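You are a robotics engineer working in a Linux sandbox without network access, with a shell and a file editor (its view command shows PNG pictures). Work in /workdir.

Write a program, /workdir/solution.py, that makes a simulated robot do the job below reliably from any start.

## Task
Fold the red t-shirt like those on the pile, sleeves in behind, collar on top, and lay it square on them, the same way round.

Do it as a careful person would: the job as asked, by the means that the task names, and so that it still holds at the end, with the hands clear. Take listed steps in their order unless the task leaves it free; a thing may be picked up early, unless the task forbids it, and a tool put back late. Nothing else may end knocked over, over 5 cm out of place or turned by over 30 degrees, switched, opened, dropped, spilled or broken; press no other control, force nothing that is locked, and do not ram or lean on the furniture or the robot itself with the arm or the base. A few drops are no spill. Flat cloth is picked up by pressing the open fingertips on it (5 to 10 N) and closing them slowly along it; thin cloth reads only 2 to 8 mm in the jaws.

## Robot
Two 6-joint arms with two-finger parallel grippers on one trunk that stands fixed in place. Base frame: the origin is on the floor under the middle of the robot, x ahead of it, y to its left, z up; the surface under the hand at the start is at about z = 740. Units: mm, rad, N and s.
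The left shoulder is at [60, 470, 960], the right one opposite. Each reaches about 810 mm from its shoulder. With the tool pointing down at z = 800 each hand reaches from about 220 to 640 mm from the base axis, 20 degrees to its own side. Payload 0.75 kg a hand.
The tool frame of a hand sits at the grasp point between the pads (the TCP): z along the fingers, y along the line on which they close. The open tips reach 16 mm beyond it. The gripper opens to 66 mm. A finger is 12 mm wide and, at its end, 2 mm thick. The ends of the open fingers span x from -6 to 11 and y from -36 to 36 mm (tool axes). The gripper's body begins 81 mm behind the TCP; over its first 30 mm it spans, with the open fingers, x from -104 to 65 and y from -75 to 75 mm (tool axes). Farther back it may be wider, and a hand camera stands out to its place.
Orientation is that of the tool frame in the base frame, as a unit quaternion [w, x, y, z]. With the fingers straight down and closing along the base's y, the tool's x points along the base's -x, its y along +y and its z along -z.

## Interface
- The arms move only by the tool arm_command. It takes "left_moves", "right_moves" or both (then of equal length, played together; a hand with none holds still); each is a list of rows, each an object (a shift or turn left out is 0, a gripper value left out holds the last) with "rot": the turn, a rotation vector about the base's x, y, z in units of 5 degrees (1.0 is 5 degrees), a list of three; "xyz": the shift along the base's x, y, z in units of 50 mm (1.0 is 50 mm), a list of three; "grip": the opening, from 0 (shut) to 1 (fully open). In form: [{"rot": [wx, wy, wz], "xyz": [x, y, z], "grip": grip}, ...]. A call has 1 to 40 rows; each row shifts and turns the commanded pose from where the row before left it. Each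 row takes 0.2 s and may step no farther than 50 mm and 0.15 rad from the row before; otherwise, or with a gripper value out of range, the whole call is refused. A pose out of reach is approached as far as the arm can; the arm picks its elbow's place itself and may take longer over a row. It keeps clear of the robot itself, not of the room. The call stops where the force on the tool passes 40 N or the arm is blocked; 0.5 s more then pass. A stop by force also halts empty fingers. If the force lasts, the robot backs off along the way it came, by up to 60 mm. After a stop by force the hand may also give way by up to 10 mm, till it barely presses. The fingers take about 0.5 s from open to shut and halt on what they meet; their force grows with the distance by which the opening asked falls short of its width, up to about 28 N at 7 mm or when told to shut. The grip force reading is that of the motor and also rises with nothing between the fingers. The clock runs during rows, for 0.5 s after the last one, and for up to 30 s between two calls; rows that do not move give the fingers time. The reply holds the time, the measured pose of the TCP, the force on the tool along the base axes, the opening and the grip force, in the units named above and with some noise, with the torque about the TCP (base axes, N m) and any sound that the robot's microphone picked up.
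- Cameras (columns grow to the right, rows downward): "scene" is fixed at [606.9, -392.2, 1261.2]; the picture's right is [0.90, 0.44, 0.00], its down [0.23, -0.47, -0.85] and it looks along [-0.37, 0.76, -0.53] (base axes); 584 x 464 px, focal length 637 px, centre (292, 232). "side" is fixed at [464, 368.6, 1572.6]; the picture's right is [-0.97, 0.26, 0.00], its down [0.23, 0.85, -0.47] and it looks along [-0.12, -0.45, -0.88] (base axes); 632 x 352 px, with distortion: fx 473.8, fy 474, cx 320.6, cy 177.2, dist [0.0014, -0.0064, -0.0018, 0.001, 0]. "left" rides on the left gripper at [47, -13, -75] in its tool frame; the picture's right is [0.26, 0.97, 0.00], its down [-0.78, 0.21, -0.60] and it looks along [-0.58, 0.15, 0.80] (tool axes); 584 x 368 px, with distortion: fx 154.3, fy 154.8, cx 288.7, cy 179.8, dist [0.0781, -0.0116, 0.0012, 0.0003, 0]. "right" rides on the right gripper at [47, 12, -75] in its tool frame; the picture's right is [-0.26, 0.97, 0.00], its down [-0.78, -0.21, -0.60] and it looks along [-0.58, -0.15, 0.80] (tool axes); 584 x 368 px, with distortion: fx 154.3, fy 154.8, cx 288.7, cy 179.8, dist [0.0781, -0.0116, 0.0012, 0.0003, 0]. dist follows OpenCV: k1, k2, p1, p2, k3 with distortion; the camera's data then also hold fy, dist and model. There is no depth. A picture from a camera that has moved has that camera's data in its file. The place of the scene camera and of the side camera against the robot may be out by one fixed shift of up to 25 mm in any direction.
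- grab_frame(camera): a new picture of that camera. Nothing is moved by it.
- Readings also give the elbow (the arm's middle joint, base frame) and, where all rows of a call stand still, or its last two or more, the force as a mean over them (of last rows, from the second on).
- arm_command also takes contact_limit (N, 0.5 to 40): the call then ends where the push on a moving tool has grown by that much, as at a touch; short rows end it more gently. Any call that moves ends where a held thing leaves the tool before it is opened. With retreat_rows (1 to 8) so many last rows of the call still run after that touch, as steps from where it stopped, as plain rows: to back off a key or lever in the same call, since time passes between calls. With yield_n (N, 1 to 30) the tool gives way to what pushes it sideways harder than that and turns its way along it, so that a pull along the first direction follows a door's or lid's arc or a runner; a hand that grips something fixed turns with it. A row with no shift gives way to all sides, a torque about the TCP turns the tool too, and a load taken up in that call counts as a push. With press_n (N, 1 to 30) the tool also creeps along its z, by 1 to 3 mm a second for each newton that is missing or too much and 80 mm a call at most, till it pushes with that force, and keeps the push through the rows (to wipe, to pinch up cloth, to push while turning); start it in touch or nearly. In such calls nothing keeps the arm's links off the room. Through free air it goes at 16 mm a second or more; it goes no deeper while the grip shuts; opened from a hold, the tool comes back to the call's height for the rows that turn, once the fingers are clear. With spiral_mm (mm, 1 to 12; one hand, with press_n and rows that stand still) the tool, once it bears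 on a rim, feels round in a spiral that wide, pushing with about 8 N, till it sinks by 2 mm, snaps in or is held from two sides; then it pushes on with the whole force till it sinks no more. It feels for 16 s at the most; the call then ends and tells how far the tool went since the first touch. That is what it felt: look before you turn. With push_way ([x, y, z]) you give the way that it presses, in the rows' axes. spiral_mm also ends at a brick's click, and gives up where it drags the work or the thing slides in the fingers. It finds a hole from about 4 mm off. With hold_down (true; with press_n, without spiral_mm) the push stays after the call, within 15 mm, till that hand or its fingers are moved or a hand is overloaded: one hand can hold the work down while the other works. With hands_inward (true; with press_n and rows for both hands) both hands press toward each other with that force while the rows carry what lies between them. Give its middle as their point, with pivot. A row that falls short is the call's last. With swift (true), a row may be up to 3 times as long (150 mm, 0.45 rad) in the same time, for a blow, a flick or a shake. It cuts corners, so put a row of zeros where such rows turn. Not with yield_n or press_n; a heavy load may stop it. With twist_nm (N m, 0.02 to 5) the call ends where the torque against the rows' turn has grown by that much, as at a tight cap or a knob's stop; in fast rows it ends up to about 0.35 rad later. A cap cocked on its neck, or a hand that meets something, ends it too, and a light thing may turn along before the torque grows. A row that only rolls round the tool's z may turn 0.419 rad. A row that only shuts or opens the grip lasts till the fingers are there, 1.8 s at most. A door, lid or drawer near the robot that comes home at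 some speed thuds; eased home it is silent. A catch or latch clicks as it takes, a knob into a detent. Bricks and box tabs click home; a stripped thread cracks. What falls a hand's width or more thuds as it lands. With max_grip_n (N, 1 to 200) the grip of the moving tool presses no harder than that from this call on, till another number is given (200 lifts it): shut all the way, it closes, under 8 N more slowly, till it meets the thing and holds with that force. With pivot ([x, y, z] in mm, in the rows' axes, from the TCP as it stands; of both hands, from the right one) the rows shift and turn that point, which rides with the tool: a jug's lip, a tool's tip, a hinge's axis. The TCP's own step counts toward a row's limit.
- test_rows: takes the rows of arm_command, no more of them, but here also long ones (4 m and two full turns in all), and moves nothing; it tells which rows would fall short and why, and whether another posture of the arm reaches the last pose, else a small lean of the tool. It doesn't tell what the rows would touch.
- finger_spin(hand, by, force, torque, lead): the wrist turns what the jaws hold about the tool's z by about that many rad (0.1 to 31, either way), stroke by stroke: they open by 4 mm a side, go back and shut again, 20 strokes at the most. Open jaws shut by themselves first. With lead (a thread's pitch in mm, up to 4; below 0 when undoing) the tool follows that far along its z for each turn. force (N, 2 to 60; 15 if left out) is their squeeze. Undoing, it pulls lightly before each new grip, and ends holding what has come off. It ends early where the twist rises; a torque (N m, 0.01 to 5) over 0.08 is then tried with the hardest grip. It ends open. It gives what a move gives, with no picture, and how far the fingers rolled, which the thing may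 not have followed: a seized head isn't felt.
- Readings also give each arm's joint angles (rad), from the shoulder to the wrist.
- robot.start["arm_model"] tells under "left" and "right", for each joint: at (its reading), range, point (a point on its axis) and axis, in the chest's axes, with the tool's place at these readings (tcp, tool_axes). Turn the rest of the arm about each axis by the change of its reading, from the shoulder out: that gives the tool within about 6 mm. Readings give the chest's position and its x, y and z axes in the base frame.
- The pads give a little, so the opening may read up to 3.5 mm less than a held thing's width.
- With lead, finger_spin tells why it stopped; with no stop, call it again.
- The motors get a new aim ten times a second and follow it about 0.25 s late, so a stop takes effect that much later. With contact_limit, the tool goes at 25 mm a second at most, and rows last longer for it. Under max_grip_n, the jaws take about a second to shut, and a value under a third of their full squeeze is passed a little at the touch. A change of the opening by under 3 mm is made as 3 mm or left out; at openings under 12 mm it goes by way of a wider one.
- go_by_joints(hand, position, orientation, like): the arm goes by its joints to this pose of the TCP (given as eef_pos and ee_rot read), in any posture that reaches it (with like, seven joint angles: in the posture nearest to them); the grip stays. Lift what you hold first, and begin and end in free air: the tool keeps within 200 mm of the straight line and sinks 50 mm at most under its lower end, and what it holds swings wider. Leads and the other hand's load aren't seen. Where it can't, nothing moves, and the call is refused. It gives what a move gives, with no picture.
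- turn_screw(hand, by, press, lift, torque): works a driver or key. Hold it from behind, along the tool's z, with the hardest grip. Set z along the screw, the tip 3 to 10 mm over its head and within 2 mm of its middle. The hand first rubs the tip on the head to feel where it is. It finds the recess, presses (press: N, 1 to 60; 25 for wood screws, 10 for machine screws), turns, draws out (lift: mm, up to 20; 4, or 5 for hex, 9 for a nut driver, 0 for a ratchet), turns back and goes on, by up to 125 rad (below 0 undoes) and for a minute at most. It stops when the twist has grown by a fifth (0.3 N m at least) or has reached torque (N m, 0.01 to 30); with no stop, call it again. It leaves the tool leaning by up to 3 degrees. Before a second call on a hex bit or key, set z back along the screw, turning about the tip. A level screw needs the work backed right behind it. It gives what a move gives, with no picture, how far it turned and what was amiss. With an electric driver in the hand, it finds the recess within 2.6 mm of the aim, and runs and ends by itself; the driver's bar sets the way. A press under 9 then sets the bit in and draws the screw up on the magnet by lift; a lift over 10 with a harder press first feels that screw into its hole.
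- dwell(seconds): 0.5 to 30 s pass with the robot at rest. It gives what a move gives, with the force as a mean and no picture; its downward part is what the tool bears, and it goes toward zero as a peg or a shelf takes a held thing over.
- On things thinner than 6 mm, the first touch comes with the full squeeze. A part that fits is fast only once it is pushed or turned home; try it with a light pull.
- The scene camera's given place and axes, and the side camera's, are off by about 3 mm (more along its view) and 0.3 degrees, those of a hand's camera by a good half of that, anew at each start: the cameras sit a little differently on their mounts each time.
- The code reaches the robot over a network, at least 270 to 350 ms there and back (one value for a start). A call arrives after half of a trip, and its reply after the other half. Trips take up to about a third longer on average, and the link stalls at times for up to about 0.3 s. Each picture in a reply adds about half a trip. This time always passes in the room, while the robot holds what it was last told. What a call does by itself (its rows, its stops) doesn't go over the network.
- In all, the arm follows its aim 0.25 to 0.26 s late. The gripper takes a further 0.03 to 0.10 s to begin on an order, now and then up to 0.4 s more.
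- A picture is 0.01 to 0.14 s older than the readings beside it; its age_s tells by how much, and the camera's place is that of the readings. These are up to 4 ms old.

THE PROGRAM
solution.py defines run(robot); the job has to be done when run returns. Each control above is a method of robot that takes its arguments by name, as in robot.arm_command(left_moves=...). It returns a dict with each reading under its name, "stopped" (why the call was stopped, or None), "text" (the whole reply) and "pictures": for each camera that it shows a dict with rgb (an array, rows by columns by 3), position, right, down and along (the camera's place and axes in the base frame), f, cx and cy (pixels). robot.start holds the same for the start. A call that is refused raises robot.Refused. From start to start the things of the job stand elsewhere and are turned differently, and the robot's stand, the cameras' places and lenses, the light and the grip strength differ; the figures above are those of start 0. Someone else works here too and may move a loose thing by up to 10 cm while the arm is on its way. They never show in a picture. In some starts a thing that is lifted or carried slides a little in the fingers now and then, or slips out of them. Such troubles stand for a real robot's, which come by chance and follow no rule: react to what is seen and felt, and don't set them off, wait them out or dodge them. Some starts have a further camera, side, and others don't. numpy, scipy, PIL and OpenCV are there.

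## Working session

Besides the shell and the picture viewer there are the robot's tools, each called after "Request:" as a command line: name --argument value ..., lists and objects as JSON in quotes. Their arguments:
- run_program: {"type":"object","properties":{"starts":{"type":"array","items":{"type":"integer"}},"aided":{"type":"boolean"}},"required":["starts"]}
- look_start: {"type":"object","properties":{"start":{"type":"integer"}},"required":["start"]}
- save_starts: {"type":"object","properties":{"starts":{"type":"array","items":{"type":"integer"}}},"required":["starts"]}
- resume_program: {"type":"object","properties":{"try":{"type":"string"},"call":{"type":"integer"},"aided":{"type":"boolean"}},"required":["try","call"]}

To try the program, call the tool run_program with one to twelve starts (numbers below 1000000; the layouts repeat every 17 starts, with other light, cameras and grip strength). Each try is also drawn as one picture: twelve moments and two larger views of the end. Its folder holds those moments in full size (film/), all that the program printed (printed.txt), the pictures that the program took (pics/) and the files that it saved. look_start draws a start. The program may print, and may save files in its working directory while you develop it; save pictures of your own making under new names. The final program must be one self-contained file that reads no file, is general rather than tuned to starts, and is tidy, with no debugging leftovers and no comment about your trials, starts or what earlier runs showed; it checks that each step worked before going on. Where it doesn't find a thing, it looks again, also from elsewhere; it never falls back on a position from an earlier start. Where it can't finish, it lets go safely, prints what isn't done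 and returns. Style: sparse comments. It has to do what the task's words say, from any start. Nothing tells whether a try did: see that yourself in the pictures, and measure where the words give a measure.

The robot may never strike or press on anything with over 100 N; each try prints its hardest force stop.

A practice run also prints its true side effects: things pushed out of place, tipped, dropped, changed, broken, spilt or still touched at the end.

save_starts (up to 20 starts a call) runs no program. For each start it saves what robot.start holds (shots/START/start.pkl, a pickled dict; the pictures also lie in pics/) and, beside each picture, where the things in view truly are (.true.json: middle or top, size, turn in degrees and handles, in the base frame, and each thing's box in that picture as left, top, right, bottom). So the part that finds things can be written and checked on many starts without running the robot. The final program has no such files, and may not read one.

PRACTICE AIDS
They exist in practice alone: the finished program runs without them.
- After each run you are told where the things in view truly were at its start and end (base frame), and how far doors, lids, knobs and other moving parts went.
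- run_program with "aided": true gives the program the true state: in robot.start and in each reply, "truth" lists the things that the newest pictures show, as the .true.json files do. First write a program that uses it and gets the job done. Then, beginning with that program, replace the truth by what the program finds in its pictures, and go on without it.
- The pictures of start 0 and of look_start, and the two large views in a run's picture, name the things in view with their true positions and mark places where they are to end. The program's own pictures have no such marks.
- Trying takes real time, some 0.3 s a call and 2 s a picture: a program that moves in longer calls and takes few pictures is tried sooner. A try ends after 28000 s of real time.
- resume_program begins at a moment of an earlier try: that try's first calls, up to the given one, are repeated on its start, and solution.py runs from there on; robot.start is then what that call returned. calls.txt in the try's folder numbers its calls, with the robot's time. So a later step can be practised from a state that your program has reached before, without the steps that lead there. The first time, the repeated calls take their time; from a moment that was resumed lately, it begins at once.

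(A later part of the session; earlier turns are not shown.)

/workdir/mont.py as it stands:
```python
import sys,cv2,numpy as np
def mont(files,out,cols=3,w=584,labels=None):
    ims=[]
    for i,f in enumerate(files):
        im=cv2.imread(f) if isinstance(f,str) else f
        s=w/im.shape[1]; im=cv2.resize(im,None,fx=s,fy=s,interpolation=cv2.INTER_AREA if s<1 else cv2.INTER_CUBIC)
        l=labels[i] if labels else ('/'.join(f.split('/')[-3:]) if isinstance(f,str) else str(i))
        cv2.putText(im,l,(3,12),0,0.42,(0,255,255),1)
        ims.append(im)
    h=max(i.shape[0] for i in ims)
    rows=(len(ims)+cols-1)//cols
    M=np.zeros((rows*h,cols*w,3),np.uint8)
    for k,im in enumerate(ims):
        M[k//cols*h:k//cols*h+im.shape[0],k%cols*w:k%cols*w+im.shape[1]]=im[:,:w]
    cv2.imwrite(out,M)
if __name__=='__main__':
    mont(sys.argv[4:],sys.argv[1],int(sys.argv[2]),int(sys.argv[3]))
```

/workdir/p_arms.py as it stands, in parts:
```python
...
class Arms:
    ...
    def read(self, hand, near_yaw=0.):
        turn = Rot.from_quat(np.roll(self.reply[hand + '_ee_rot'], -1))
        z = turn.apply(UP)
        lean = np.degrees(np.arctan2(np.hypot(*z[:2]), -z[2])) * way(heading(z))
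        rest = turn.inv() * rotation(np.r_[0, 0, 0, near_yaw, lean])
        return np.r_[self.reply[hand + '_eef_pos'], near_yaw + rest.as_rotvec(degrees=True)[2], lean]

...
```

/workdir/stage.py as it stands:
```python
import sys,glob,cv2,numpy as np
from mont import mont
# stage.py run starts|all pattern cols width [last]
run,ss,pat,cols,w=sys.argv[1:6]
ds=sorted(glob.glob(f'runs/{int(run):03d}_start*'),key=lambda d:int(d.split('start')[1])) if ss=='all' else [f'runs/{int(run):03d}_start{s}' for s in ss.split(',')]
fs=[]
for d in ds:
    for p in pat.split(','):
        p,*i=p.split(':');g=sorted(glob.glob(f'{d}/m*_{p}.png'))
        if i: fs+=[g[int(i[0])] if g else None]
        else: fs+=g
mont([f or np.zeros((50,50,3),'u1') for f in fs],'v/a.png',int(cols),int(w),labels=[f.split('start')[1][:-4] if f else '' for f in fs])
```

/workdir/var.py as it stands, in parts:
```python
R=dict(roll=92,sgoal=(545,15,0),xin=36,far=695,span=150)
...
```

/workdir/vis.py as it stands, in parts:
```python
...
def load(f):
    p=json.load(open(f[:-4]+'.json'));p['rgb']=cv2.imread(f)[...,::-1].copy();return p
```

View /workdir/v/b.png

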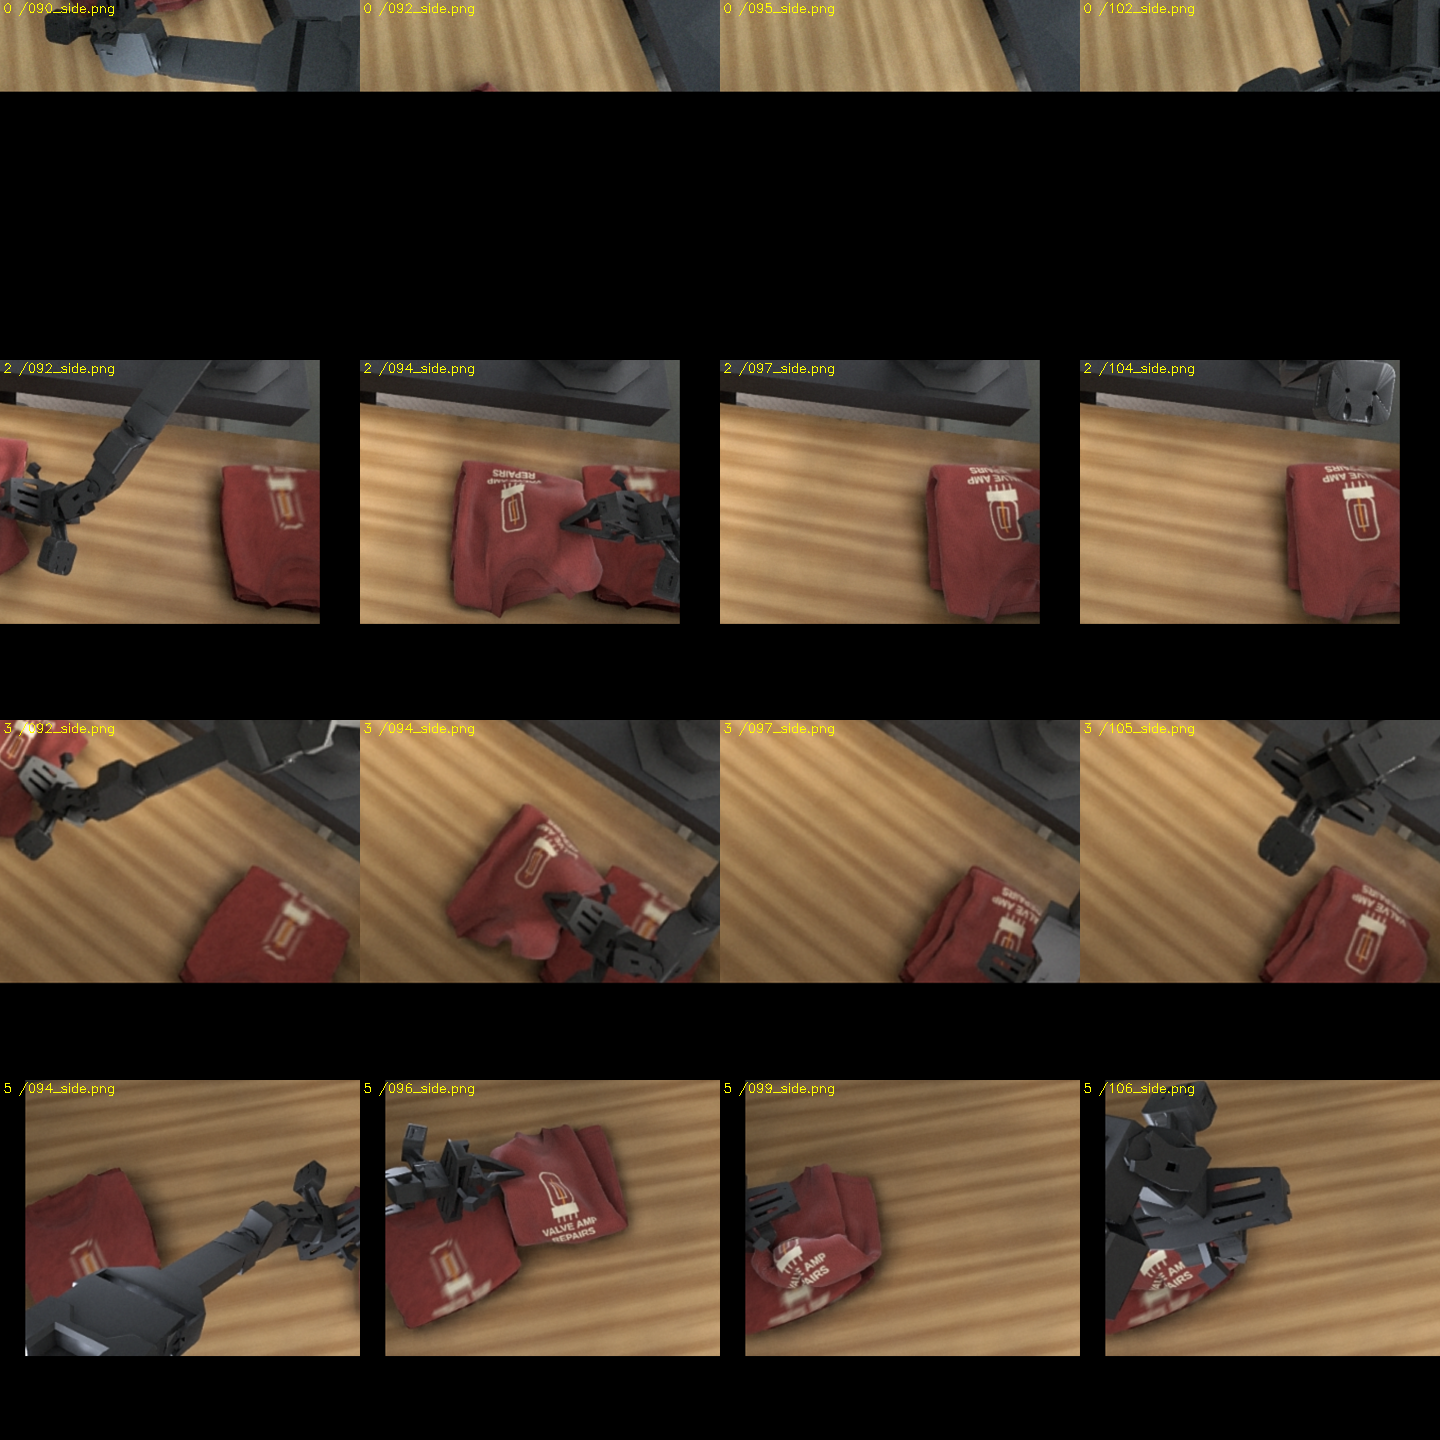

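View /workdir/v/a.png

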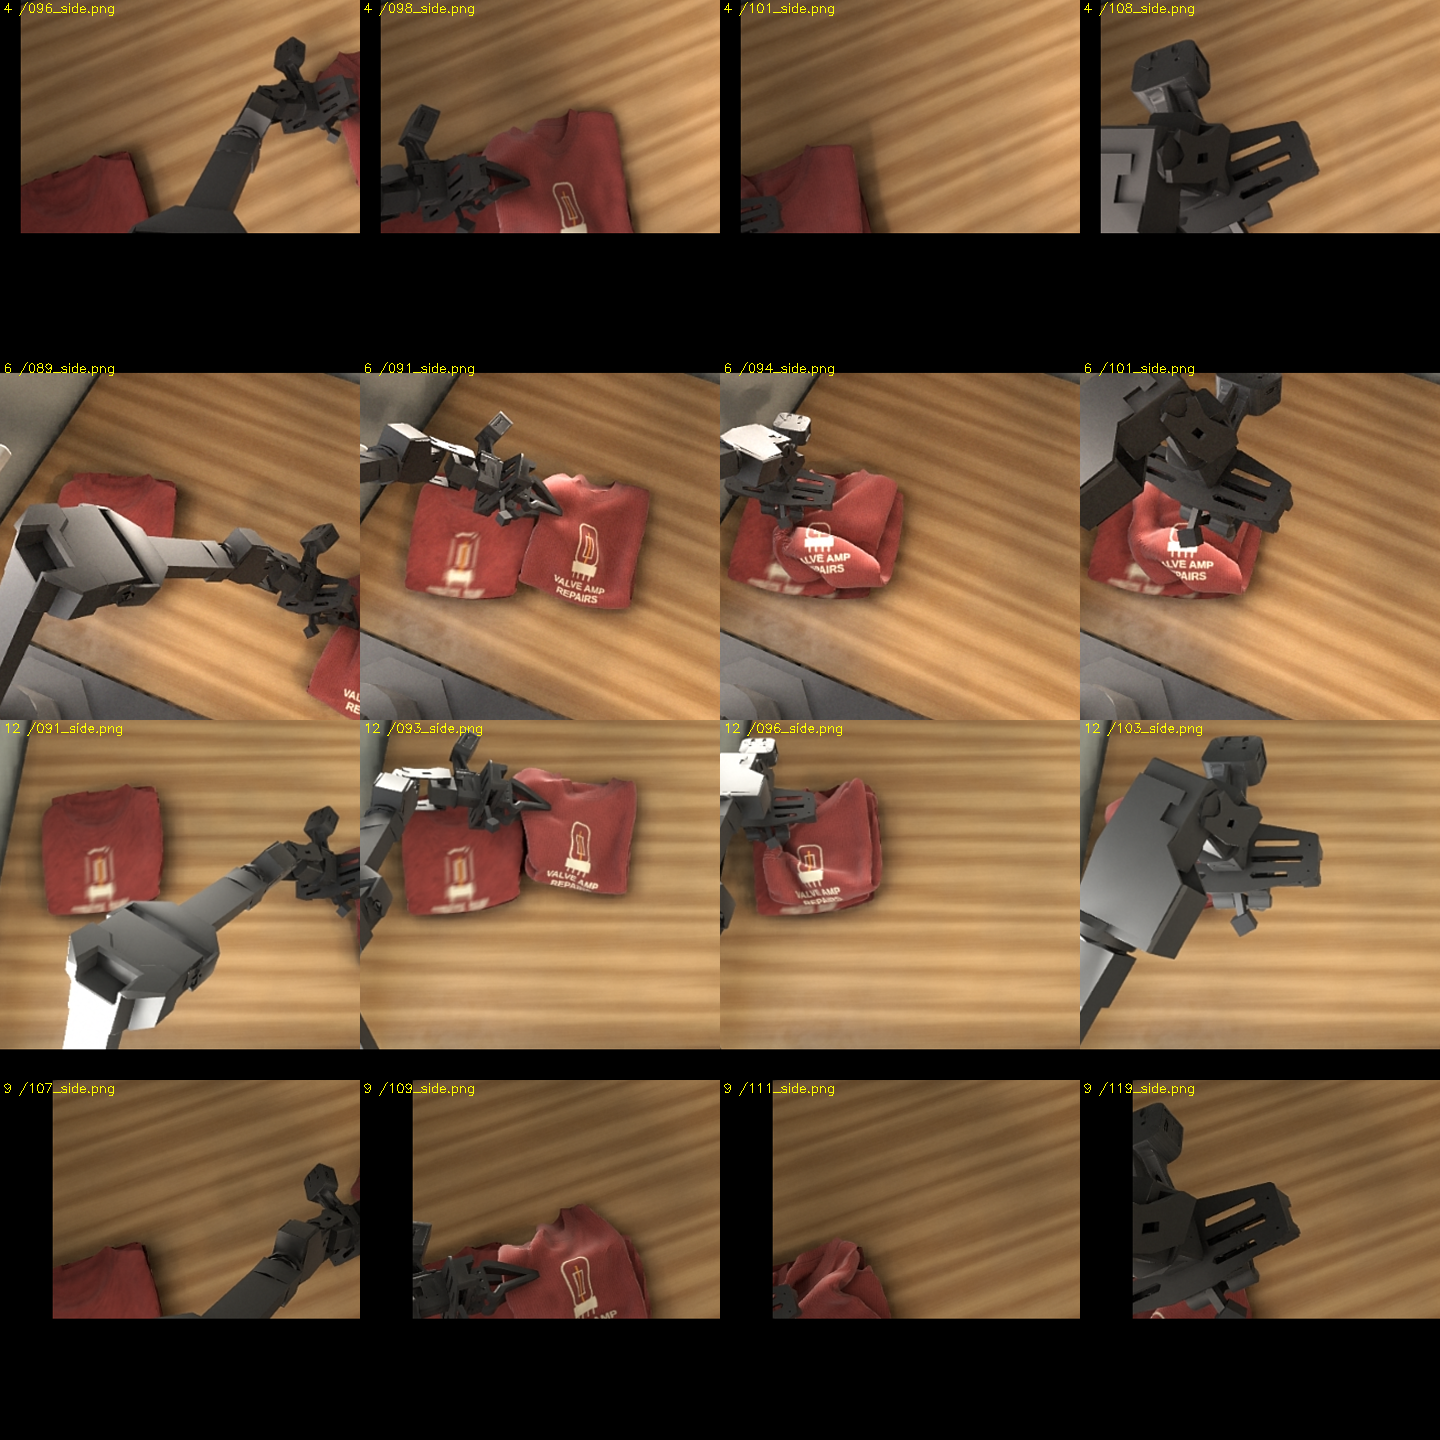

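```bash
cd /workdir; grep "real=" runs/010_start3/log.txt | awk '{split($2,a,"=");split($3,b,"=");printf "%s sim %.1f real %d | ", $1,a[2]-p,b[2]-q;p=a[2];q=b[2]; if(NR%5==0)print ""}'; echo; for s in 0 1 2 3 4 5 6 7 8 9 11 12; do echo -n "$s: "; grep "look 2" runs/010_start$s/log.txt | cut -c13-95 | tr '\n' ' '; echo; grep "look 3" runs/010_start$s/log.txt | cut -c13-95;  grep -B1 -m1 -e fold_across -e roll_across runs/010_start$s/log.txt | head -1 | cut -c28-200; done; python3 stage.py 010 3,5,6,12,1,2,4,0 f2:-1,f3:-1 4 480
```

```text
shoot sim 4.3 real 4 | shoot sim 6.0 real 10 | slide sim 6.5 real 14 | slide sim 1.8 real 13 | slide sim 3.8 real 85 | 
slide sim 2.0 real 30 | shoot sim 3.6 real 4 | pinch sim 5.2 real 10 | pinch sim 1.6 real 6 | pinch sim 7.9 real 143 | 
fold_side sim 2.6 real 62 | fold_side sim 2.8 real 43 | let_go sim 6.3 real 55 | let_go sim 1.7 real 14 | shoot sim 3.4 real 3 | 
pinch sim 5.4 real 10 | pinch sim 1.7 real 5 | pinch sim 8.0 real 106 | fold_side sim 2.7 real 34 | fold_side sim 2.6 real 36 | 
let_go sim 2.5 real 30 | let_go sim 1.6 real 17 | shoot sim 3.5 real 4 | slide sim 7.2 real 12 | slide sim 1.8 real 9 | 
slide sim 4.5 real 66 | slide sim 1.8 real 23 | shoot sim 5.7 real 6 | pinch sim 8.4 real 14 | pinch sim 1.6 real 8 | 
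pinch sim 12.8 real 223 | fold_across sim 4.3 real 85 | let_go sim 1.6 real 34 | let_go sim 1.7 real 24 | shoot sim 6.6 real 12 | 
shoot sim 6.8 real 12 | scoop sim 4.6 real 7 | scoop sim 1.9 real 2 | scoop sim 3.8 real 40 | scoop sim 2.6 real 59 | 
stack sim 4.2 real 108 | stack sim 4.1 real 88 | let_go sim 6.7 real 94 | let_go sim 1.7 real 19 | shoot sim 3.0 real 7 | 
trace_end sim 3.3 real 5 | stack sim 3.4 real 4 | stack sim 1.6 real 6 | stack sim 2.4 real 24 | stack sim 1.7 real 15 | 
shoot sim 3.2 real 4 | trace_end sim 3.4 real 5 | 
0:  [410.4  86.   92.1   3.  108.1 106.2 100.8  93.5  91.5  87.2] [0.99, 0.98, 0.0]  t  [462.6  54.2  -4.    4.3 111.3 103.2 105.1  88.8  88.3  81.5] [0.97, 0.98, 0.0]  t 
 [281.7  60.3 -20.1 241.2  86.3 128.3  93.3  63.4  76.7  74. ] [0.99, 0.98, 12.25] 
=874  | l [471.1 107.5 758.6] e[0.8 0.4 8.6] Fz 8.2 w 7.3 17.8 | r [461.4  19.9 767.2] e[-2.6  3.5 17.2] Fz 9.2 w 4.0 5.9
1:  [407.5  86.1  92.2   1.3 111.5 103.1  90.2  98.1  89.7  92.4] [0.98, 0.98, 0.0]  t  [454.6  55.1  -1.3   3.7 111.7 100.4  91.3  98.7  88.   92.2] [0.96, 0.97, 0.0]  t 
 [270.7  53.6  -7.3 248.6 107.3 121.4 101.6  96.8  88.8  97.4] [0.96, 0.97, 1.5] (a
=892  | l [459.5  97.4 750.6] e[-0.   2.9  0.6] Fz 8.4 w 3.2 33.5 | r [457.6  21.7 757.8] e[-0.4 -4.9  7.8] Fz 8.1 w 5.6 20.5
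2:  [410.   87.3  89.2   4.  103.3 100.9 105.8  99.3  90.9  83.6] [0.98, 0.98, 0.0]  t  [455.5  49.8  -3.7   5.6 101.1 103.  109.4  96.2  83.6  80.4] [0.97, 0.98, 0.0]  t 
 [261.5  27.7   5.2 245.9 107.3 107.  127.1  85.8  98.  107.4] [0.99, 1.0, 0.0] (ar
=982  | l [463.5 111.7 758.3] e[0.  0.6 8.3] Fz 8.5 w 5.3 33.2 | r [453.4   8.8 760.8] e[-3.5  0.5 10.8] Fz 7.5 w 7.0 15.8
3:  [409.4  82.   90.2   2.7 107.1 102.2  99.   96.6  86.7  84.7] [0.98, 0.98, 0.0]  t  [460.   50.   -0.7   6.3 112.4 105.   96.3  94.8  82.3  84.4] [0.98, 0.97, 0.0]  t 
 [255.3  32.7   0.1 252.4 104.  106.5  99.5  84.   80.6  85.9] [1.0, 1.0, 0.0] (arr
=1099  | l [466.9 102.9 758.3] e[ 2.3 -1.2  8.3] Fz 8.9 w 6.5 15.9 | r [463.2  16.1 760. ] e[-0.4 -1.4 10. ] Fz 8.9 w 6.8 19.9
4:  [420.5  83.9  93.5   2.2 114.9 104.   92.8  92.7  93.5  96. ] [0.99, 0.98, 0.0]  t  [463.9  58.3   1.8   4.8 124.2 105.8  83.3  91.3  86.1 108.8] [0.98, 0.97, 0.0]  t 
 [265.3  47.5  -6.8 248.6 101.3 100.5 126.4  84.2  90.7 108.7] [0.99, 0.99, 0.0] (a
=847  | l [467.8 111.9 760.8] e[ 1.5 -0.1 10.8] Fz 9.2 w 6.8 12.6 | r [470.1  21.1 760.9] e[ 1.   0.9 10.9] Fz 7.3 w 6.1 15.2
5:  [413.3  82.7  91.5   1.5  99.1  99.3  91.8  96.4  82.8  79.5] [0.99, 0.97, 0.0]  t  [463.9  57.5  -4.1   3.8 100.3  98.7  97.5  93.8  81.8  76.2] [0.97, 0.98, 0.0]  t 
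 [260.   33.9  -0.4 250.2  96.5  97.2  91.5  80.9  82.3  78.8] [0.99, 1.0, 0.0] (ar
=919  | l [473.7 105.7 755.5] e[ 2.2 -1.9  5.5] Fz 8.3 w 5.1 33.4 | r [464.4  22.7 758.8] e[-1.1 -1.3  8.8] Fz 8.2 w 6.6 16.3
6:  [405.   84.9  91.7   3.2 100.   94.8  95.1  98.6  91.5  88.9] [0.99, 0.96, 0.0]  t  [462.   53.9  -1.5   5.7 100.3  97.6  97.5 102.4  86.3  87.9] [0.98, 0.97, 0.0]  t 
 [264.6  29.9   2.2 248.9  97.1 102.2 111.5  83.   80.2 100.8] [0.98, 0.99, 0.0] (a
=920  | l [466.1  95.4 754.6] e[-1.  -1.   4.6] Fz 8.0 w 5.9 16.3 | r [467.4  18.1 761. ] e[ 2.2 -4.3 11. ] Fz 8.7 w 5.6 32.8
7:  [410.5  78.7  90.3   2.2 101.9 103.8  97.8  96.   88.8  93. ] [0.98, 0.98, 0.0]  t  [548.1  22.6   2.    4.5 106.9  86.1 104.9  98.3  89.3  80.6] [0.97, 0.96, 0.0]  t 
 [496.1  19.9   2.3 116.2 107.5  91.6  94.2  92.5  78.6  86.6] [1.0, 1.0, 0.0] (arr
 [248.    3.5   1.4 221.6 104.6 112.9  91.9  90.5  86.   94.4] [0.99, 1.0, 0.0] (ar
=863  | l [397.2  78.  760.6] e[-0.7 -1.9 10.6] Fz 9.6 w 6.6 33.2 | r [404.8 -44.9 760. ] e[ 2.6 -3.7 10. ] Fz 8.6 w 5.9 33.3
8:  [421.   74.7  93.2   4.4 109.4 103.8 102.2  94.7  91.5  93.9] [0.99, 0.97, 0.0]  t  [551.2  26.2   2.9   6.9 113.1  78.9 110.7  91.9  86.6  86. ] [0.97, 0.95, 0.0]  t 
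 [495.9  25.2  -4.1 105.8  90.1  89.1 111.9  86.7  85.4  76. ] [0.99, 1.0, 3.0] (ar
 [257.1  44.2  -5.4 220.5  94.2 102.2 111.1  92.3  84.5  90.2] [0.99, 0.97, 0.0] (a
=932 stopped in row 4 (right hand): the held thing left the tool; the commanded pose is now the measured one | l [400.7  80.  763.1] e[ 0.6 -2.3 13.1] Fz 4.2 w 10.5 4.1 | r 
9:  [410.2  79.3  90.2   3.4  94.8  97.2 105.4  99.8  90.   89.2] [0.99, 0.99, 0.0]  t  [545.7  26.6   1.2   5.4  97.6  77.8 114.7 104.8  88.7  71.5] [0.98, 0.93, 0.0]  t 
 [494.9  19.9   2.6 115.1  96.2  82.1 108.1  96.   86.   72.9] [1.0, 1.0, 0.0] (arr
 [242.4   0.2   3.7 222.1  95.5  94.3 101.7  78.6  92.3  78.4] [0.99, 1.0, 0.0] (ar
=937  | l [399.2  62.6 755.1] e[ 2.4 -2.7  5.1] Fz 8.5 w 6.8 12.0 | r [397.6 -24.7 757.2] e[-1.1  2.1  7.2] Fz 8.4 w 6.6 12.6
11:  [412.9  89.6  91.1   3.2  89.3 102.  100.5  93.   86.6  88.2] [0.99, 0.98, 0.0]  t  [544.4  24.4   0.3   5.7  97.9  88.4 109.9 101.1  89.3  74.2] [0.99, 0.96, 0.0]  t 
 [500.3  25.9  -1.5  89.5  94.2  92.1 105.4 105.6  84.4  70.4] [1.0, 1.0, 0.0] (arr
 [250.7  18.1   3.  217.2  95.  107.6 114.1 100.5  92.2  83.2] [0.98, 0.99, 0.0] (a
=933  | l [379.8  89.7 760.8] e[ 0.7 -0.7 10.8] Fz 8.8 w 4.0 11.1 | r [379.1 -48.2 758.6] e[-0.7 -2.4  8.6] Fz 8.4 w 6.8 15.5
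12:  [405.1  73.8  88.7   4.2  93.6  93.9  93.8 104.8  95.1  87.8] [0.99, 0.97, 0.0]  t  [473.2  59.    4.1   6.3  96.5  96.5  83.1 102.   92.5  90.7] [0.98, 0.96, 0.0]  t 
 [276.1  40.   -5.8 262.2  72.8 110.5 109.5  93.8  94.3  97.3] [0.99, 0.98, 3.75] (
=999  | l [474.3 104.1 756.7] e[ 0.3 -0.3  6.7] Fz 8.2 w 2.1 13.2 | r [477.9  13.8 754.8] e[-2.3 -3.2  4.8] Fz 8.0 w 8.4 8.0
```

View /workdir/v/a.png

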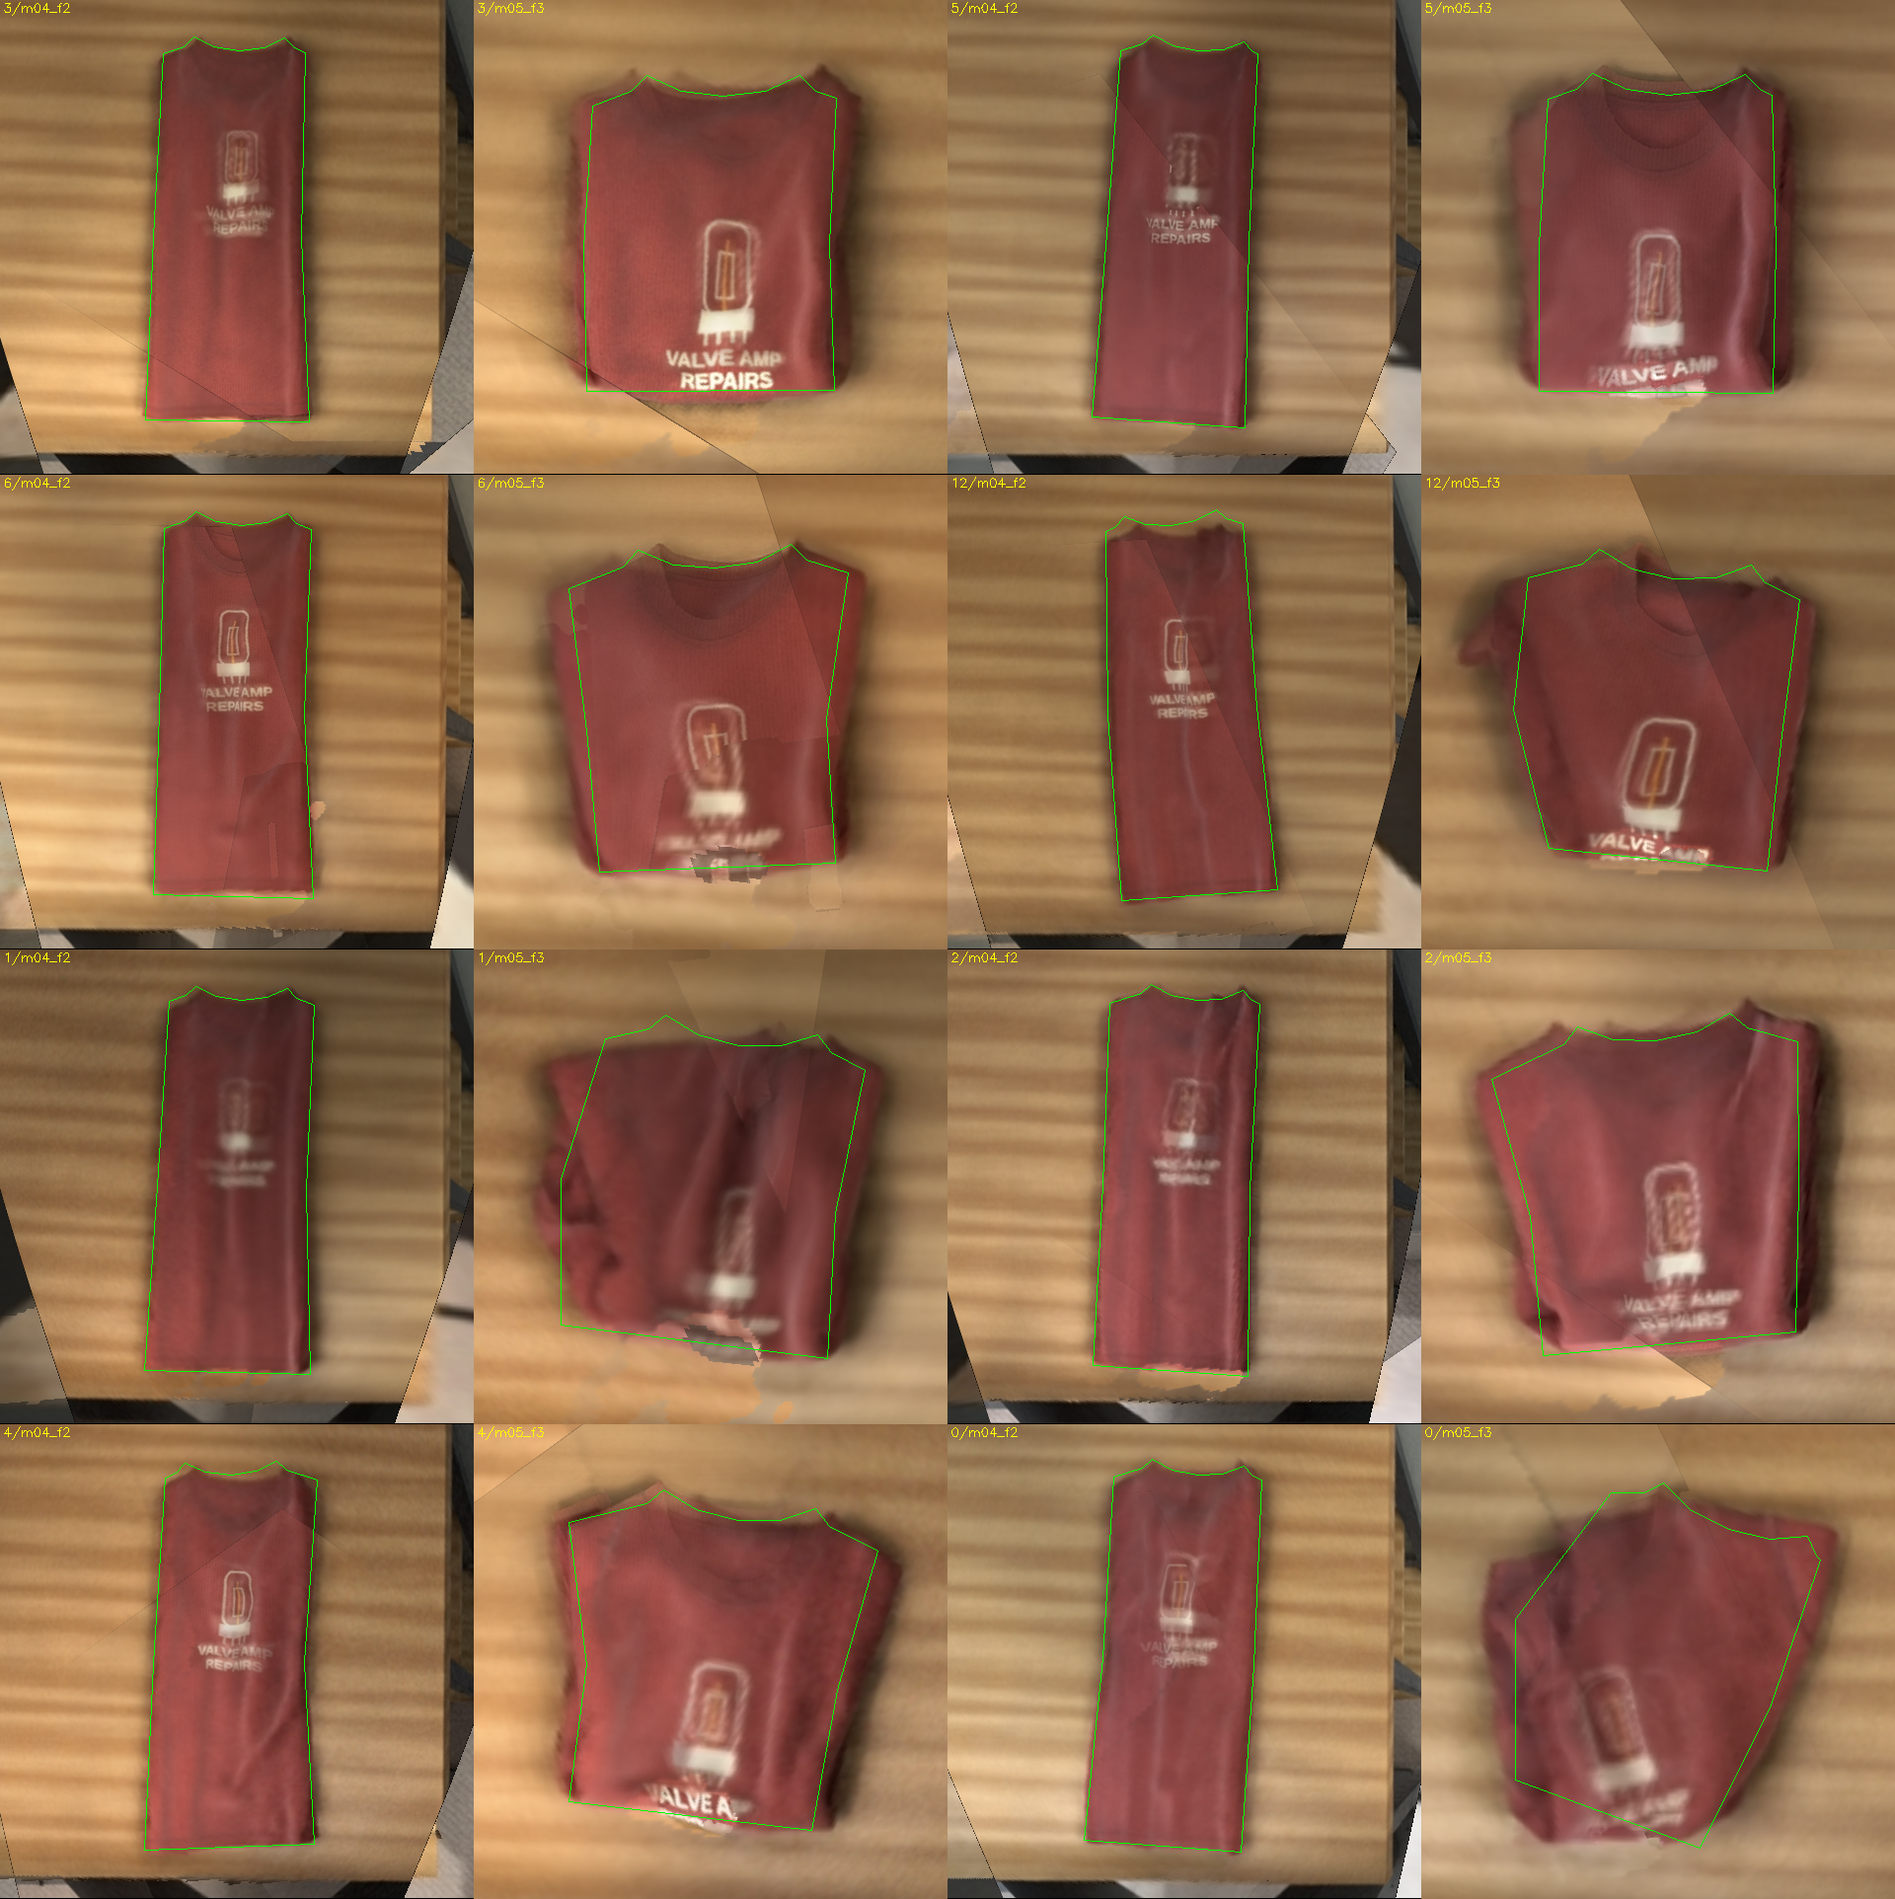

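```bash
cd /workdir; cat > tr.py <<'E'
import sys,re,glob,numpy as np
np.set_printoptions(suppress=True,precision=0,linewidth=200)
run=int(sys.argv[1])
for d in sorted(glob.glob(f'runs/{run:03d}_start*'),key=lambda d:int(d.split('start')[1])):
    L=open(d+'/log.txt').read().split('\n');print('==',d.split('start')[1],L[0][:150]);tag=None;pile=None;p0=None
    for l in L:
        if l.startswith('SHIRT'): tag=l[6:13]+l[12:90].split(']')[0]+']' if ' 3 [' in l or ' 2 [' in l and '-v' in sys.argv else None
        if 'trace_end' in l: tag='end'
        if 'NOT DONE' in l or 'stopped' in l: print('   ',l[:150])
        if "TRUTH {'name': 'folded" in l:
            t=eval(l[8:])
            if t['centre'][2]>765: pile=np.r_[t['centre'][:2],t['yaw']+90];p0=pile if p0 is None else p0
        if tag and "TRUTH {'name': 'red" in l:
            t=eval(l[8:]);c=np.array(t['corners']);e=np.linalg.norm(np.roll(c,-1,0)[:,:2]-c[:,:2],axis=1)
            s=f"   {tag} sides {e} top {t['top_z']}"
            if tag=='end' and pile is not None:
                a=np.radians(pile[2]);R=np.array([[np.cos(a),np.sin(a)],[-np.sin(a),np.cos(a)]])
                s+=f" pile moved {pile-p0} corners {((c[:,:2]-pile[:2])@R.T).round().astype(int).tolist()} z {c[:,2]} neck {(np.array(t['neck'][:2])-pile[:2])@R.T}"
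            else: s+=f" corners {c[:,:2].astype(int).tolist()}"
            print(s);tag=None
E
python3 tr.py 10; python3 - <<'E'
import json,glob
for t in json.load(open(glob.glob('/workdir/shots/3/pics/*side.true.json')[0]))['things']: print(t)
E
```

```text
== 0 LAYOUT 0 {'after': 'nudge'} cams ['scene', 'right', 'left', 'side']
   look 3  [281.7  60.3 -20.1 241.2  86.3 128.3  93.3  63.4  76.7  74. ] sides [235. 195. 245. 148.] top 787.0 corners [[289, -21], [511, -99], [518, 96], [275, 126]]
   end sides [167. 212. 188. 211.] top 831.0 pile moved [  3.  65. -16.] corners [[-95, -11], [-65, -175], [146, -153], [111, 31]] z [802. 786. 752. 794.] neck [64. 61.]
   end sides [147. 216. 189. 230.] top 826.0 pile moved [  3.  65. -16.] corners [[-114, -45], [-65, -184], [149, -156], [105, 27]] z [791. 777. 747. 791.] neck [63. 53.]
== 1 LAYOUT 1 {'xin': 60, 'after': 'stroke', 'ahead': 0} cams ['scene', 'right', 'left', 'side']
   look 3  [270.7  53.6  -7.3 248.6 107.3 121.4 101.6  96.8  88.8  97.4] sides [223. 236. 203. 177.] top 791.0 corners [[275, -46], [496, -79], [503, 157], [302, 129]]
   end sides [174. 226. 253. 169.] top 825.0 pile moved [0. 0. 0.] corners [[-91, 46], [-121, -126], [105, -137], [64, 113]] z [794. 788. 783. 785.] neck [108. -48.]
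   end sides [154. 214. 245. 182.] top 818.0 pile moved [0. 0. 0.] corners [[-48, 79], [-64, -74], [148, -106], [124, 138]] z [798. 797. 761. 754.] neck [141. -13.]
== 2 LAYOUT 2 {'xin': 42, 'xtaut': 8, 'ahead': 25, 'after': 'nudge', 'nudge': (25, 0)} cams ['scene', 'right', 'left', 'side']
   look 3  [261.5  27.7   5.2 245.9 107.3 107.  127.1  85.8  98.  107.4] sides [195. 235. 246. 207.] top 783.0 corners [[274, 136], [278, -59], [513, -66], [477, 177]]
   end sides [201. 234. 243. 134.] top 829.0 pile moved [-1. 10.  1.] corners [[-47, 60], [-106, -131], [127, -136], [80, 102]] z [795. 791. 775. 786.] neck [125. -22.]
   end sides [198. 233. 244. 137.] top 825.0 pile moved [-1. 10.  1.] corners [[-44, 61], [-105, -128], [128, -138], [87, 102]] z [793. 798. 766. 784.] neck [126. -24.]
== 3 LAYOUT 3 {'xone': 1, 'xspeed': 240, 'scoop': (33, -12, 30, 42), 'after': 'stroke'} cams ['scene', 'right', 'left', 'side']
   look 3  [255.3  32.7   0.1 252.4 104.  106.5  99.5  84.   80.6  85.9] sides [191. 226. 199. 220.] top 777.0 corners [[277, 137], [277, -54], [503, -61], [497, 138]]
   end sides [181. 222. 176. 171.] top 844.0 pile moved [0. 0. 0.] corners [[-71, 83], [-99, -95], [123, -81], [101, 93]] z [796. 797. 789. 790.] neck [124.   8.]
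   end sides [172. 222. 172. 198.] top 826.0 pile moved [0. 0. 0.] corners [[-64, 91], [-61, -81], [158, -49], [131, 121]] z [791. 801. 764. 748.] neck [137.  40.]
== 4 LAYOUT 4 {'xin': 50, 'xtaut': -4, 'H': 120, 'H2': 80} cams ['scene', 'right', 'left', 'side']
   look 3  [265.3  47.5  -6.8 248.6 101.3 100.5 126.4  84.2  90.7 108.7] sides [214. 248. 212. 190.] top 779.0 corners [[260, -44], [468, -96], [501, 150], [289, 144]]
   end sides [212. 208. 195. 196.] top 851.0 pile moved [ 1. 14.  0.] corners [[-113, -111], [98, -132], [104, 76], [-90, 83]] z [794. 793. 784. 794.] neck [118. -10.]
== 5 LAYOUT 5 {'w1': (94, 92), 'w2': (92, 90), 'xin': 48, 'carry': 55, 'after': 'nudge', 'nudge': (0, 25)} cams ['scene', 'right', 'left', 'side']
   look 3  [260.   33.9  -0.4 250.2  96.5  97.2  91.5  80.9  82.3  78.8] sides [183. 230. 174. 223.] top 776.0 corners [[276, 131], [274, -52], [504, -53], [499, 121]]
   end sides [186. 186. 202. 159.] top 842.0 pile moved [-7. 26. -5.] corners [[-47, 51], [-106, -126], [78, -151], [111, 48]] z [798. 800. 751. 786.] neck [106. -12.]
   end sides [189. 183. 203. 163.] top 841.0 pile moved [-7. 26. -5.] corners [[-52, 62], [-105, -120], [77, -140], [111, 60]] z [793. 795. 752. 789.] neck [104.   4.]
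== 6 LAYOUT 6 {'xin': 55, 'xtaut': 7, 'scoop': (47, -12, 38, 45), 'spress': 10} cams ['scene', 'right', 'left', 'side']
   look 3  [264.6  29.9   2.2 248.9  97.1 102.2 111.5  83.   80.2 100.8] sides [185. 223. 219. 221.] top 779.0 corners [[272, 126], [282, -59], [505, -66], [491, 153]]
   end sides [153. 211. 205. 178.] top 839.0 pile moved [-14.  54.  -5.] corners [[-95, -17], [-100, -170], [109, -148], [69, 53]] z [796. 782. 775. 784.] neck [ 95. -57.]
== 7 LAYOUT 7 {'roll': 92, 'sgoal': (545, 15, 0), 'xin': 36, 'far': 695, 'span': 150, 'after': 'stroke'} cams ['scene', 'right', 'left', 'side']
   look 3  [496.1  19.9   2.3 116.2 107.5  91.6  94.2  92.5  78.6  86.6] sides [199. 363. 194. 368.] top 777.0 corners [[369, 115], [384, -83], [747, -72], [737, 122]]
   look 3  [248.    3.5   1.4 221.6 104.6 112.9  91.9  90.5  86.   94.4] sides [188. 233. 203. 245.] top 794.0 corners [[231, 105], [247, -82], [479, -99], [476, 104]]
   end sides [168. 223. 169. 175.] top 840.0 pile moved [0. 1. 0.] corners [[-78, 78], [-91, -89], [132, -79], [97, 86]] z [802. 816. 782. 782.] neck [ 93. -19.]
   end sides [147. 234. 184. 185.] top 845.0 pile moved [0. 1. 0.] corners [[-80, 58], [-60, -87], [168, -37], [91, 129]] z [807. 791. 745. 794.] neck [127.  16.]
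== 8 LAYOUT 8 {'roll': 92, 'sgoal': (545, 15, 0), 'xin': 36, 'far': 695, 'span': 150, 'rollh': 130, 'ahead': 25} cams ['scene', 'right', 'left', 'side']
      pinch        t=113.1 real=932 stopped in row 4 (right hand): the held thing left the tool; the commanded pose is now the measured one | l [400.7  80
   look 3  [495.9  25.2  -4.1 105.8  90.1  89.1 111.9  86.7  85.4  76. ] sides [174. 376. 205. 362.] top 787.0 corners [[379, 123], [367, -51], [742, -78], [741, 127]]
   look 3  [257.1  44.2  -5.4 220.5  94.2 102.2 111.1  92.3  84.5  90.2] sides [227. 207. 248. 184.] top 793.0 corners [[251, -51], [477, -72], [494, 134], [246, 133]]
   end sides [177. 169. 142. 184.] top 840.0 pile moved [ 5. 41. -4.] corners [[-72, 3], [-21, -166], [130, -91], [106, 49]] z [794. 795. 774. 786.] neck [ 81. -65.]
== 9 LAYOUT 9 {'roll': 92, 'sgoal': (545, 15, 0), 'xin': 48, 'far': 695, 'span': 150, 'rollh': 205, 'carry': 55} cams ['scene', 'right', 'left', 'side']
   look 3  [494.9  19.9   2.6 115.1  96.2  82.1 108.1  96.   86.   72.9] sides [195. 385. 192. 358.] top 781.0 corners [[374, 111], [380, -84], [763, -44], [730, 145]]
   look 3  [242.4   0.2   3.7 222.1  95.5  94.3 101.7  78.6  92.3  78.4] sides [177. 263. 187. 227.] top 794.0 corners [[230, 93], [234, -84], [496, -61], [455, 121]]
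   end sides [151. 226. 162. 193.] top 843.0 pile moved [ 5. 35. -6.] corners [[-106, -25], [-79, -174], [130, -87], [66, 62]] z [797. 780. 764. 783.] neck [111. -36.]
== 11 LAYOUT 11 {'roll': 75, 'sgoal': (545, 15, 0), 'xin': 28, 'far': 695, 'span': 150} cams ['scene', 'right', 'left', 'side']
   look 3  [500.3  25.9  -1.5  89.5  94.2  92.1 105.4 105.6  84.4  70.4] sides [201. 399. 187. 381.] top 785.0 corners [[360, 120], [356, -81], [755, -67], [741, 119]]
   look 3  [250.7  18.1   3.  217.2  95.  107.6 114.1 100.5  92.2  83.2] sides [195. 238. 208. 233.] top 797.0 corners [[236, 122], [252, -72], [490, -69], [468, 138]]
   end sides [ 90. 245. 145. 222.] top 832.0 pile moved [ 5. 47. -9.] corners [[-130, -71], [-102, -156], [133, -85], [62, 41]] z [813. 773. 775. 797.] neck [ 83. -77.]
== 12 LAYOUT 12 {'xin': 50, 'xop': 44.0, 'spress': 5, 'H': 85, 'carry': 55} cams ['scene', 'right', 'left', 'side']
   look 3  [276.1  40.   -5.8 262.2  72.8 110.5 109.5  93.8  94.3  97.3] sides [210. 229. 197. 171.] top 796.0 corners [[292, -62], [501, -84], [505, 145], [312, 108]]
   end sides [167. 212. 203. 187.] top 836.0 pile moved [-1. 16. -1.] corners [[-104, 51], [-113, -115], [98, -106], [77, 96]] z [807. 806. 785. 807.] neck [ 83. -38.]
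{'name': 'red t-shirt', 'centre': [514.0, 132.0, 742.0], 'corners': [[226.0, 266.0, 742.0], [290.0, -93.0, 743.0], [687.0, -117.0, 743.0], [591.0, 424.0, 743.0]], 'top_z': 747.0, 'own_corners': [[226.0, 266.0, 742.0], [290.0, -93.0, 743.0], [687.0, -117.0, 743.0], [591.0, 424.0, 743.0]], 'lies_open': 1.0, 'neck': [735.0, 170.0, 742.0], 'box': [185, 142, 414, 356]}
{'name': 'folded red t-shirt', 'centre': [411.0, 574.0, 771.0], 'size': [215.0, 244.0, 21.0], 'yaw': -89.0, 'tilt': 0, 'foot_top_z': [761.0, 781.0], 'box': [426, 272, 541, 356]}
{'name': 'folded red t-shirt', 'centre': [420.0, 577.0, 750.0], 'size': [215.0, 244.0, 21.0], 'yaw': -92.0, 'tilt': 0, 'foot_top_z': [738.0, 762.0], 'box': [424, 323, 538, 356]}
```

```bash
cd /workdir; python3 tr.py 9 | grep -v "look 3" | cut -c1-220; python3 - <<'E'
from mont import mont
import glob
fs=[sorted(glob.glob(f'runs/009_start{s}/m*_end.png'))[0] for s in(1,2,3,11)]+[sorted(glob.glob(f'runs/010_start{s}/m*_end.png'))[0] for s in(1,3,4,12)]
mont(fs,'v/a.png',4,480)
E
```

```text
== 0 LAYOUT 0 {} cams ['scene', 'right', 'left', 'side']
   end sides [213. 214. 251. 161.] top 833.0 pile moved [0. 2. 0.] corners [[-111, 95], [-99, -118], [114, -105], [44, 136]] z [799. 788. 777. 754.] neck [101. -65.]
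== 1 LAYOUT 1 {'pre': 285} cams ['scene', 'right', 'left', 'side']
   end sides [206. 220. 239. 177.] top 828.0 pile moved [-1. 15.  0.] corners [[-112, 69], [-102, -137], [118, -122], [60, 110]] z [800. 798. 787. 777.] neck [117. -23.]
== 2 LAYOUT 2 {'scoop': (25, -10, 25, 42)} cams ['scene', 'right', 'left', 'side']
   end sides [205. 218. 240. 187.] top 837.0 pile moved [0. 0. 0.] corners [[-103, 117], [-122, -87], [91, -129], [83, 111]] z [799. 792. 796. 783.] neck [114. -23.]
== 3 LAYOUT 3 {'scoop': (10, -7, -7, 50)} cams ['scene', 'right', 'left', 'side']
   end sides [193. 225. 240. 196.] top 834.0 pile moved [0. 1. 0.] corners [[-115, 82], [-121, -111], [103, -135], [80, 104]] z [806. 802. 773. 802.] neck [117. -22.]
== 4 LAYOUT 4 {'xin': 22, 'xtaut': 5} cams ['scene', 'right', 'left', 'side']
   end sides [203. 232. 200. 176.] top 828.0 pile moved [ 3. 32. -2.] corners [[-102, -150], [95, -195], [105, 36], [-95, 25]] z [779. 753. 783. 790.] neck [102. -23.]
== 5 LAYOUT 5 {'xin': 28, 'xop': 62.0, 'pre': 285, 'scoop': (25, -10, 25, 42)} cams ['scene', 'right', 'left', 'side']
   end sides [197. 229. 232. 167.] top 844.0 pile moved [-3. 12. -2.] corners [[-104, 101], [-133, -93], [92, -133], [63, 97]] z [794. 797. 793. 783.] neck [100. -44.]
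== 6 LAYOUT 6 {'w1': (103, 92), 'w2': (100, 90), 'cut': 240} cams ['scene', 'right', 'left', 'side']
    NOT DONE the shirt does not slide
== 7 LAYOUT 7 {'xin': 40, 'xop': 62.0, 'scoop': (10, -7, -7, 50), 'pre': 285} cams ['scene', 'right', 'left', 'side']
   end sides [207. 236. 195. 193.] top 836.0 pile moved [0. 1. 0.] corners [[-126, -87], [76, -133], [83, 102], [-112, 105]] z [797. 789. 795. 805.] neck [105. -18.]
== 8 LAYOUT 8 {'taut': 8, 'H': 80} cams ['scene', 'right', 'left', 'side']
   end sides [214. 275. 180. 206.] top 842.0 pile moved [0. 0. 0.] corners [[-126, -86], [78, -149], [68, 126], [-112, 120]] z [796. 776. 793. 800.] neck [119. -18.]
== 9 LAYOUT 9 {'inset': 60, 'span': 150, 'endlean': 10} cams ['scene', 'right', 'left', 'side']
      scoop        t=161.8 real=1346 stopped in row 4 (left hand): the force on the tool passed its limit at 40 N (the readings are from after the stop); 
   end sides [231. 288. 190. 196.] top 786.0 pile moved [0. 0. 0.] corners [[-124, -622], [105, -657], [78, -370], [-103, -427]] z [760. 744. 745. 770.] neck [ 126. -550.]
== 11 LAYOUT 11 {'op': 36.0, 'H': 120} cams ['scene', 'right', 'left', 'side']
   end sides [206. 208. 225. 197.] top 843.0 pile moved [0. 3. 0.] corners [[-95, 131], [-115, -73], [84, -133], [99, 92]] z [786. 794. 750. 789.] neck [103. -12.]
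== 12 LAYOUT 12 {'xspeed': 100, 'cut': 256} cams ['scene', 'right', 'left', 'side']
      scoop        t=214.6 real=1490 stopped in row 4 (left hand): the force on the tool passed its limit at 40 N (the readings are from after the stop); 
   end sides [199. 242. 208. 222.] top 773.0 pile moved [0. 0. 0.] corners [[-320, -379], [-341, -577], [-100, -588], [-99, -379]] z [770. 756. 749. 747.] neck [-121. -520.]
```

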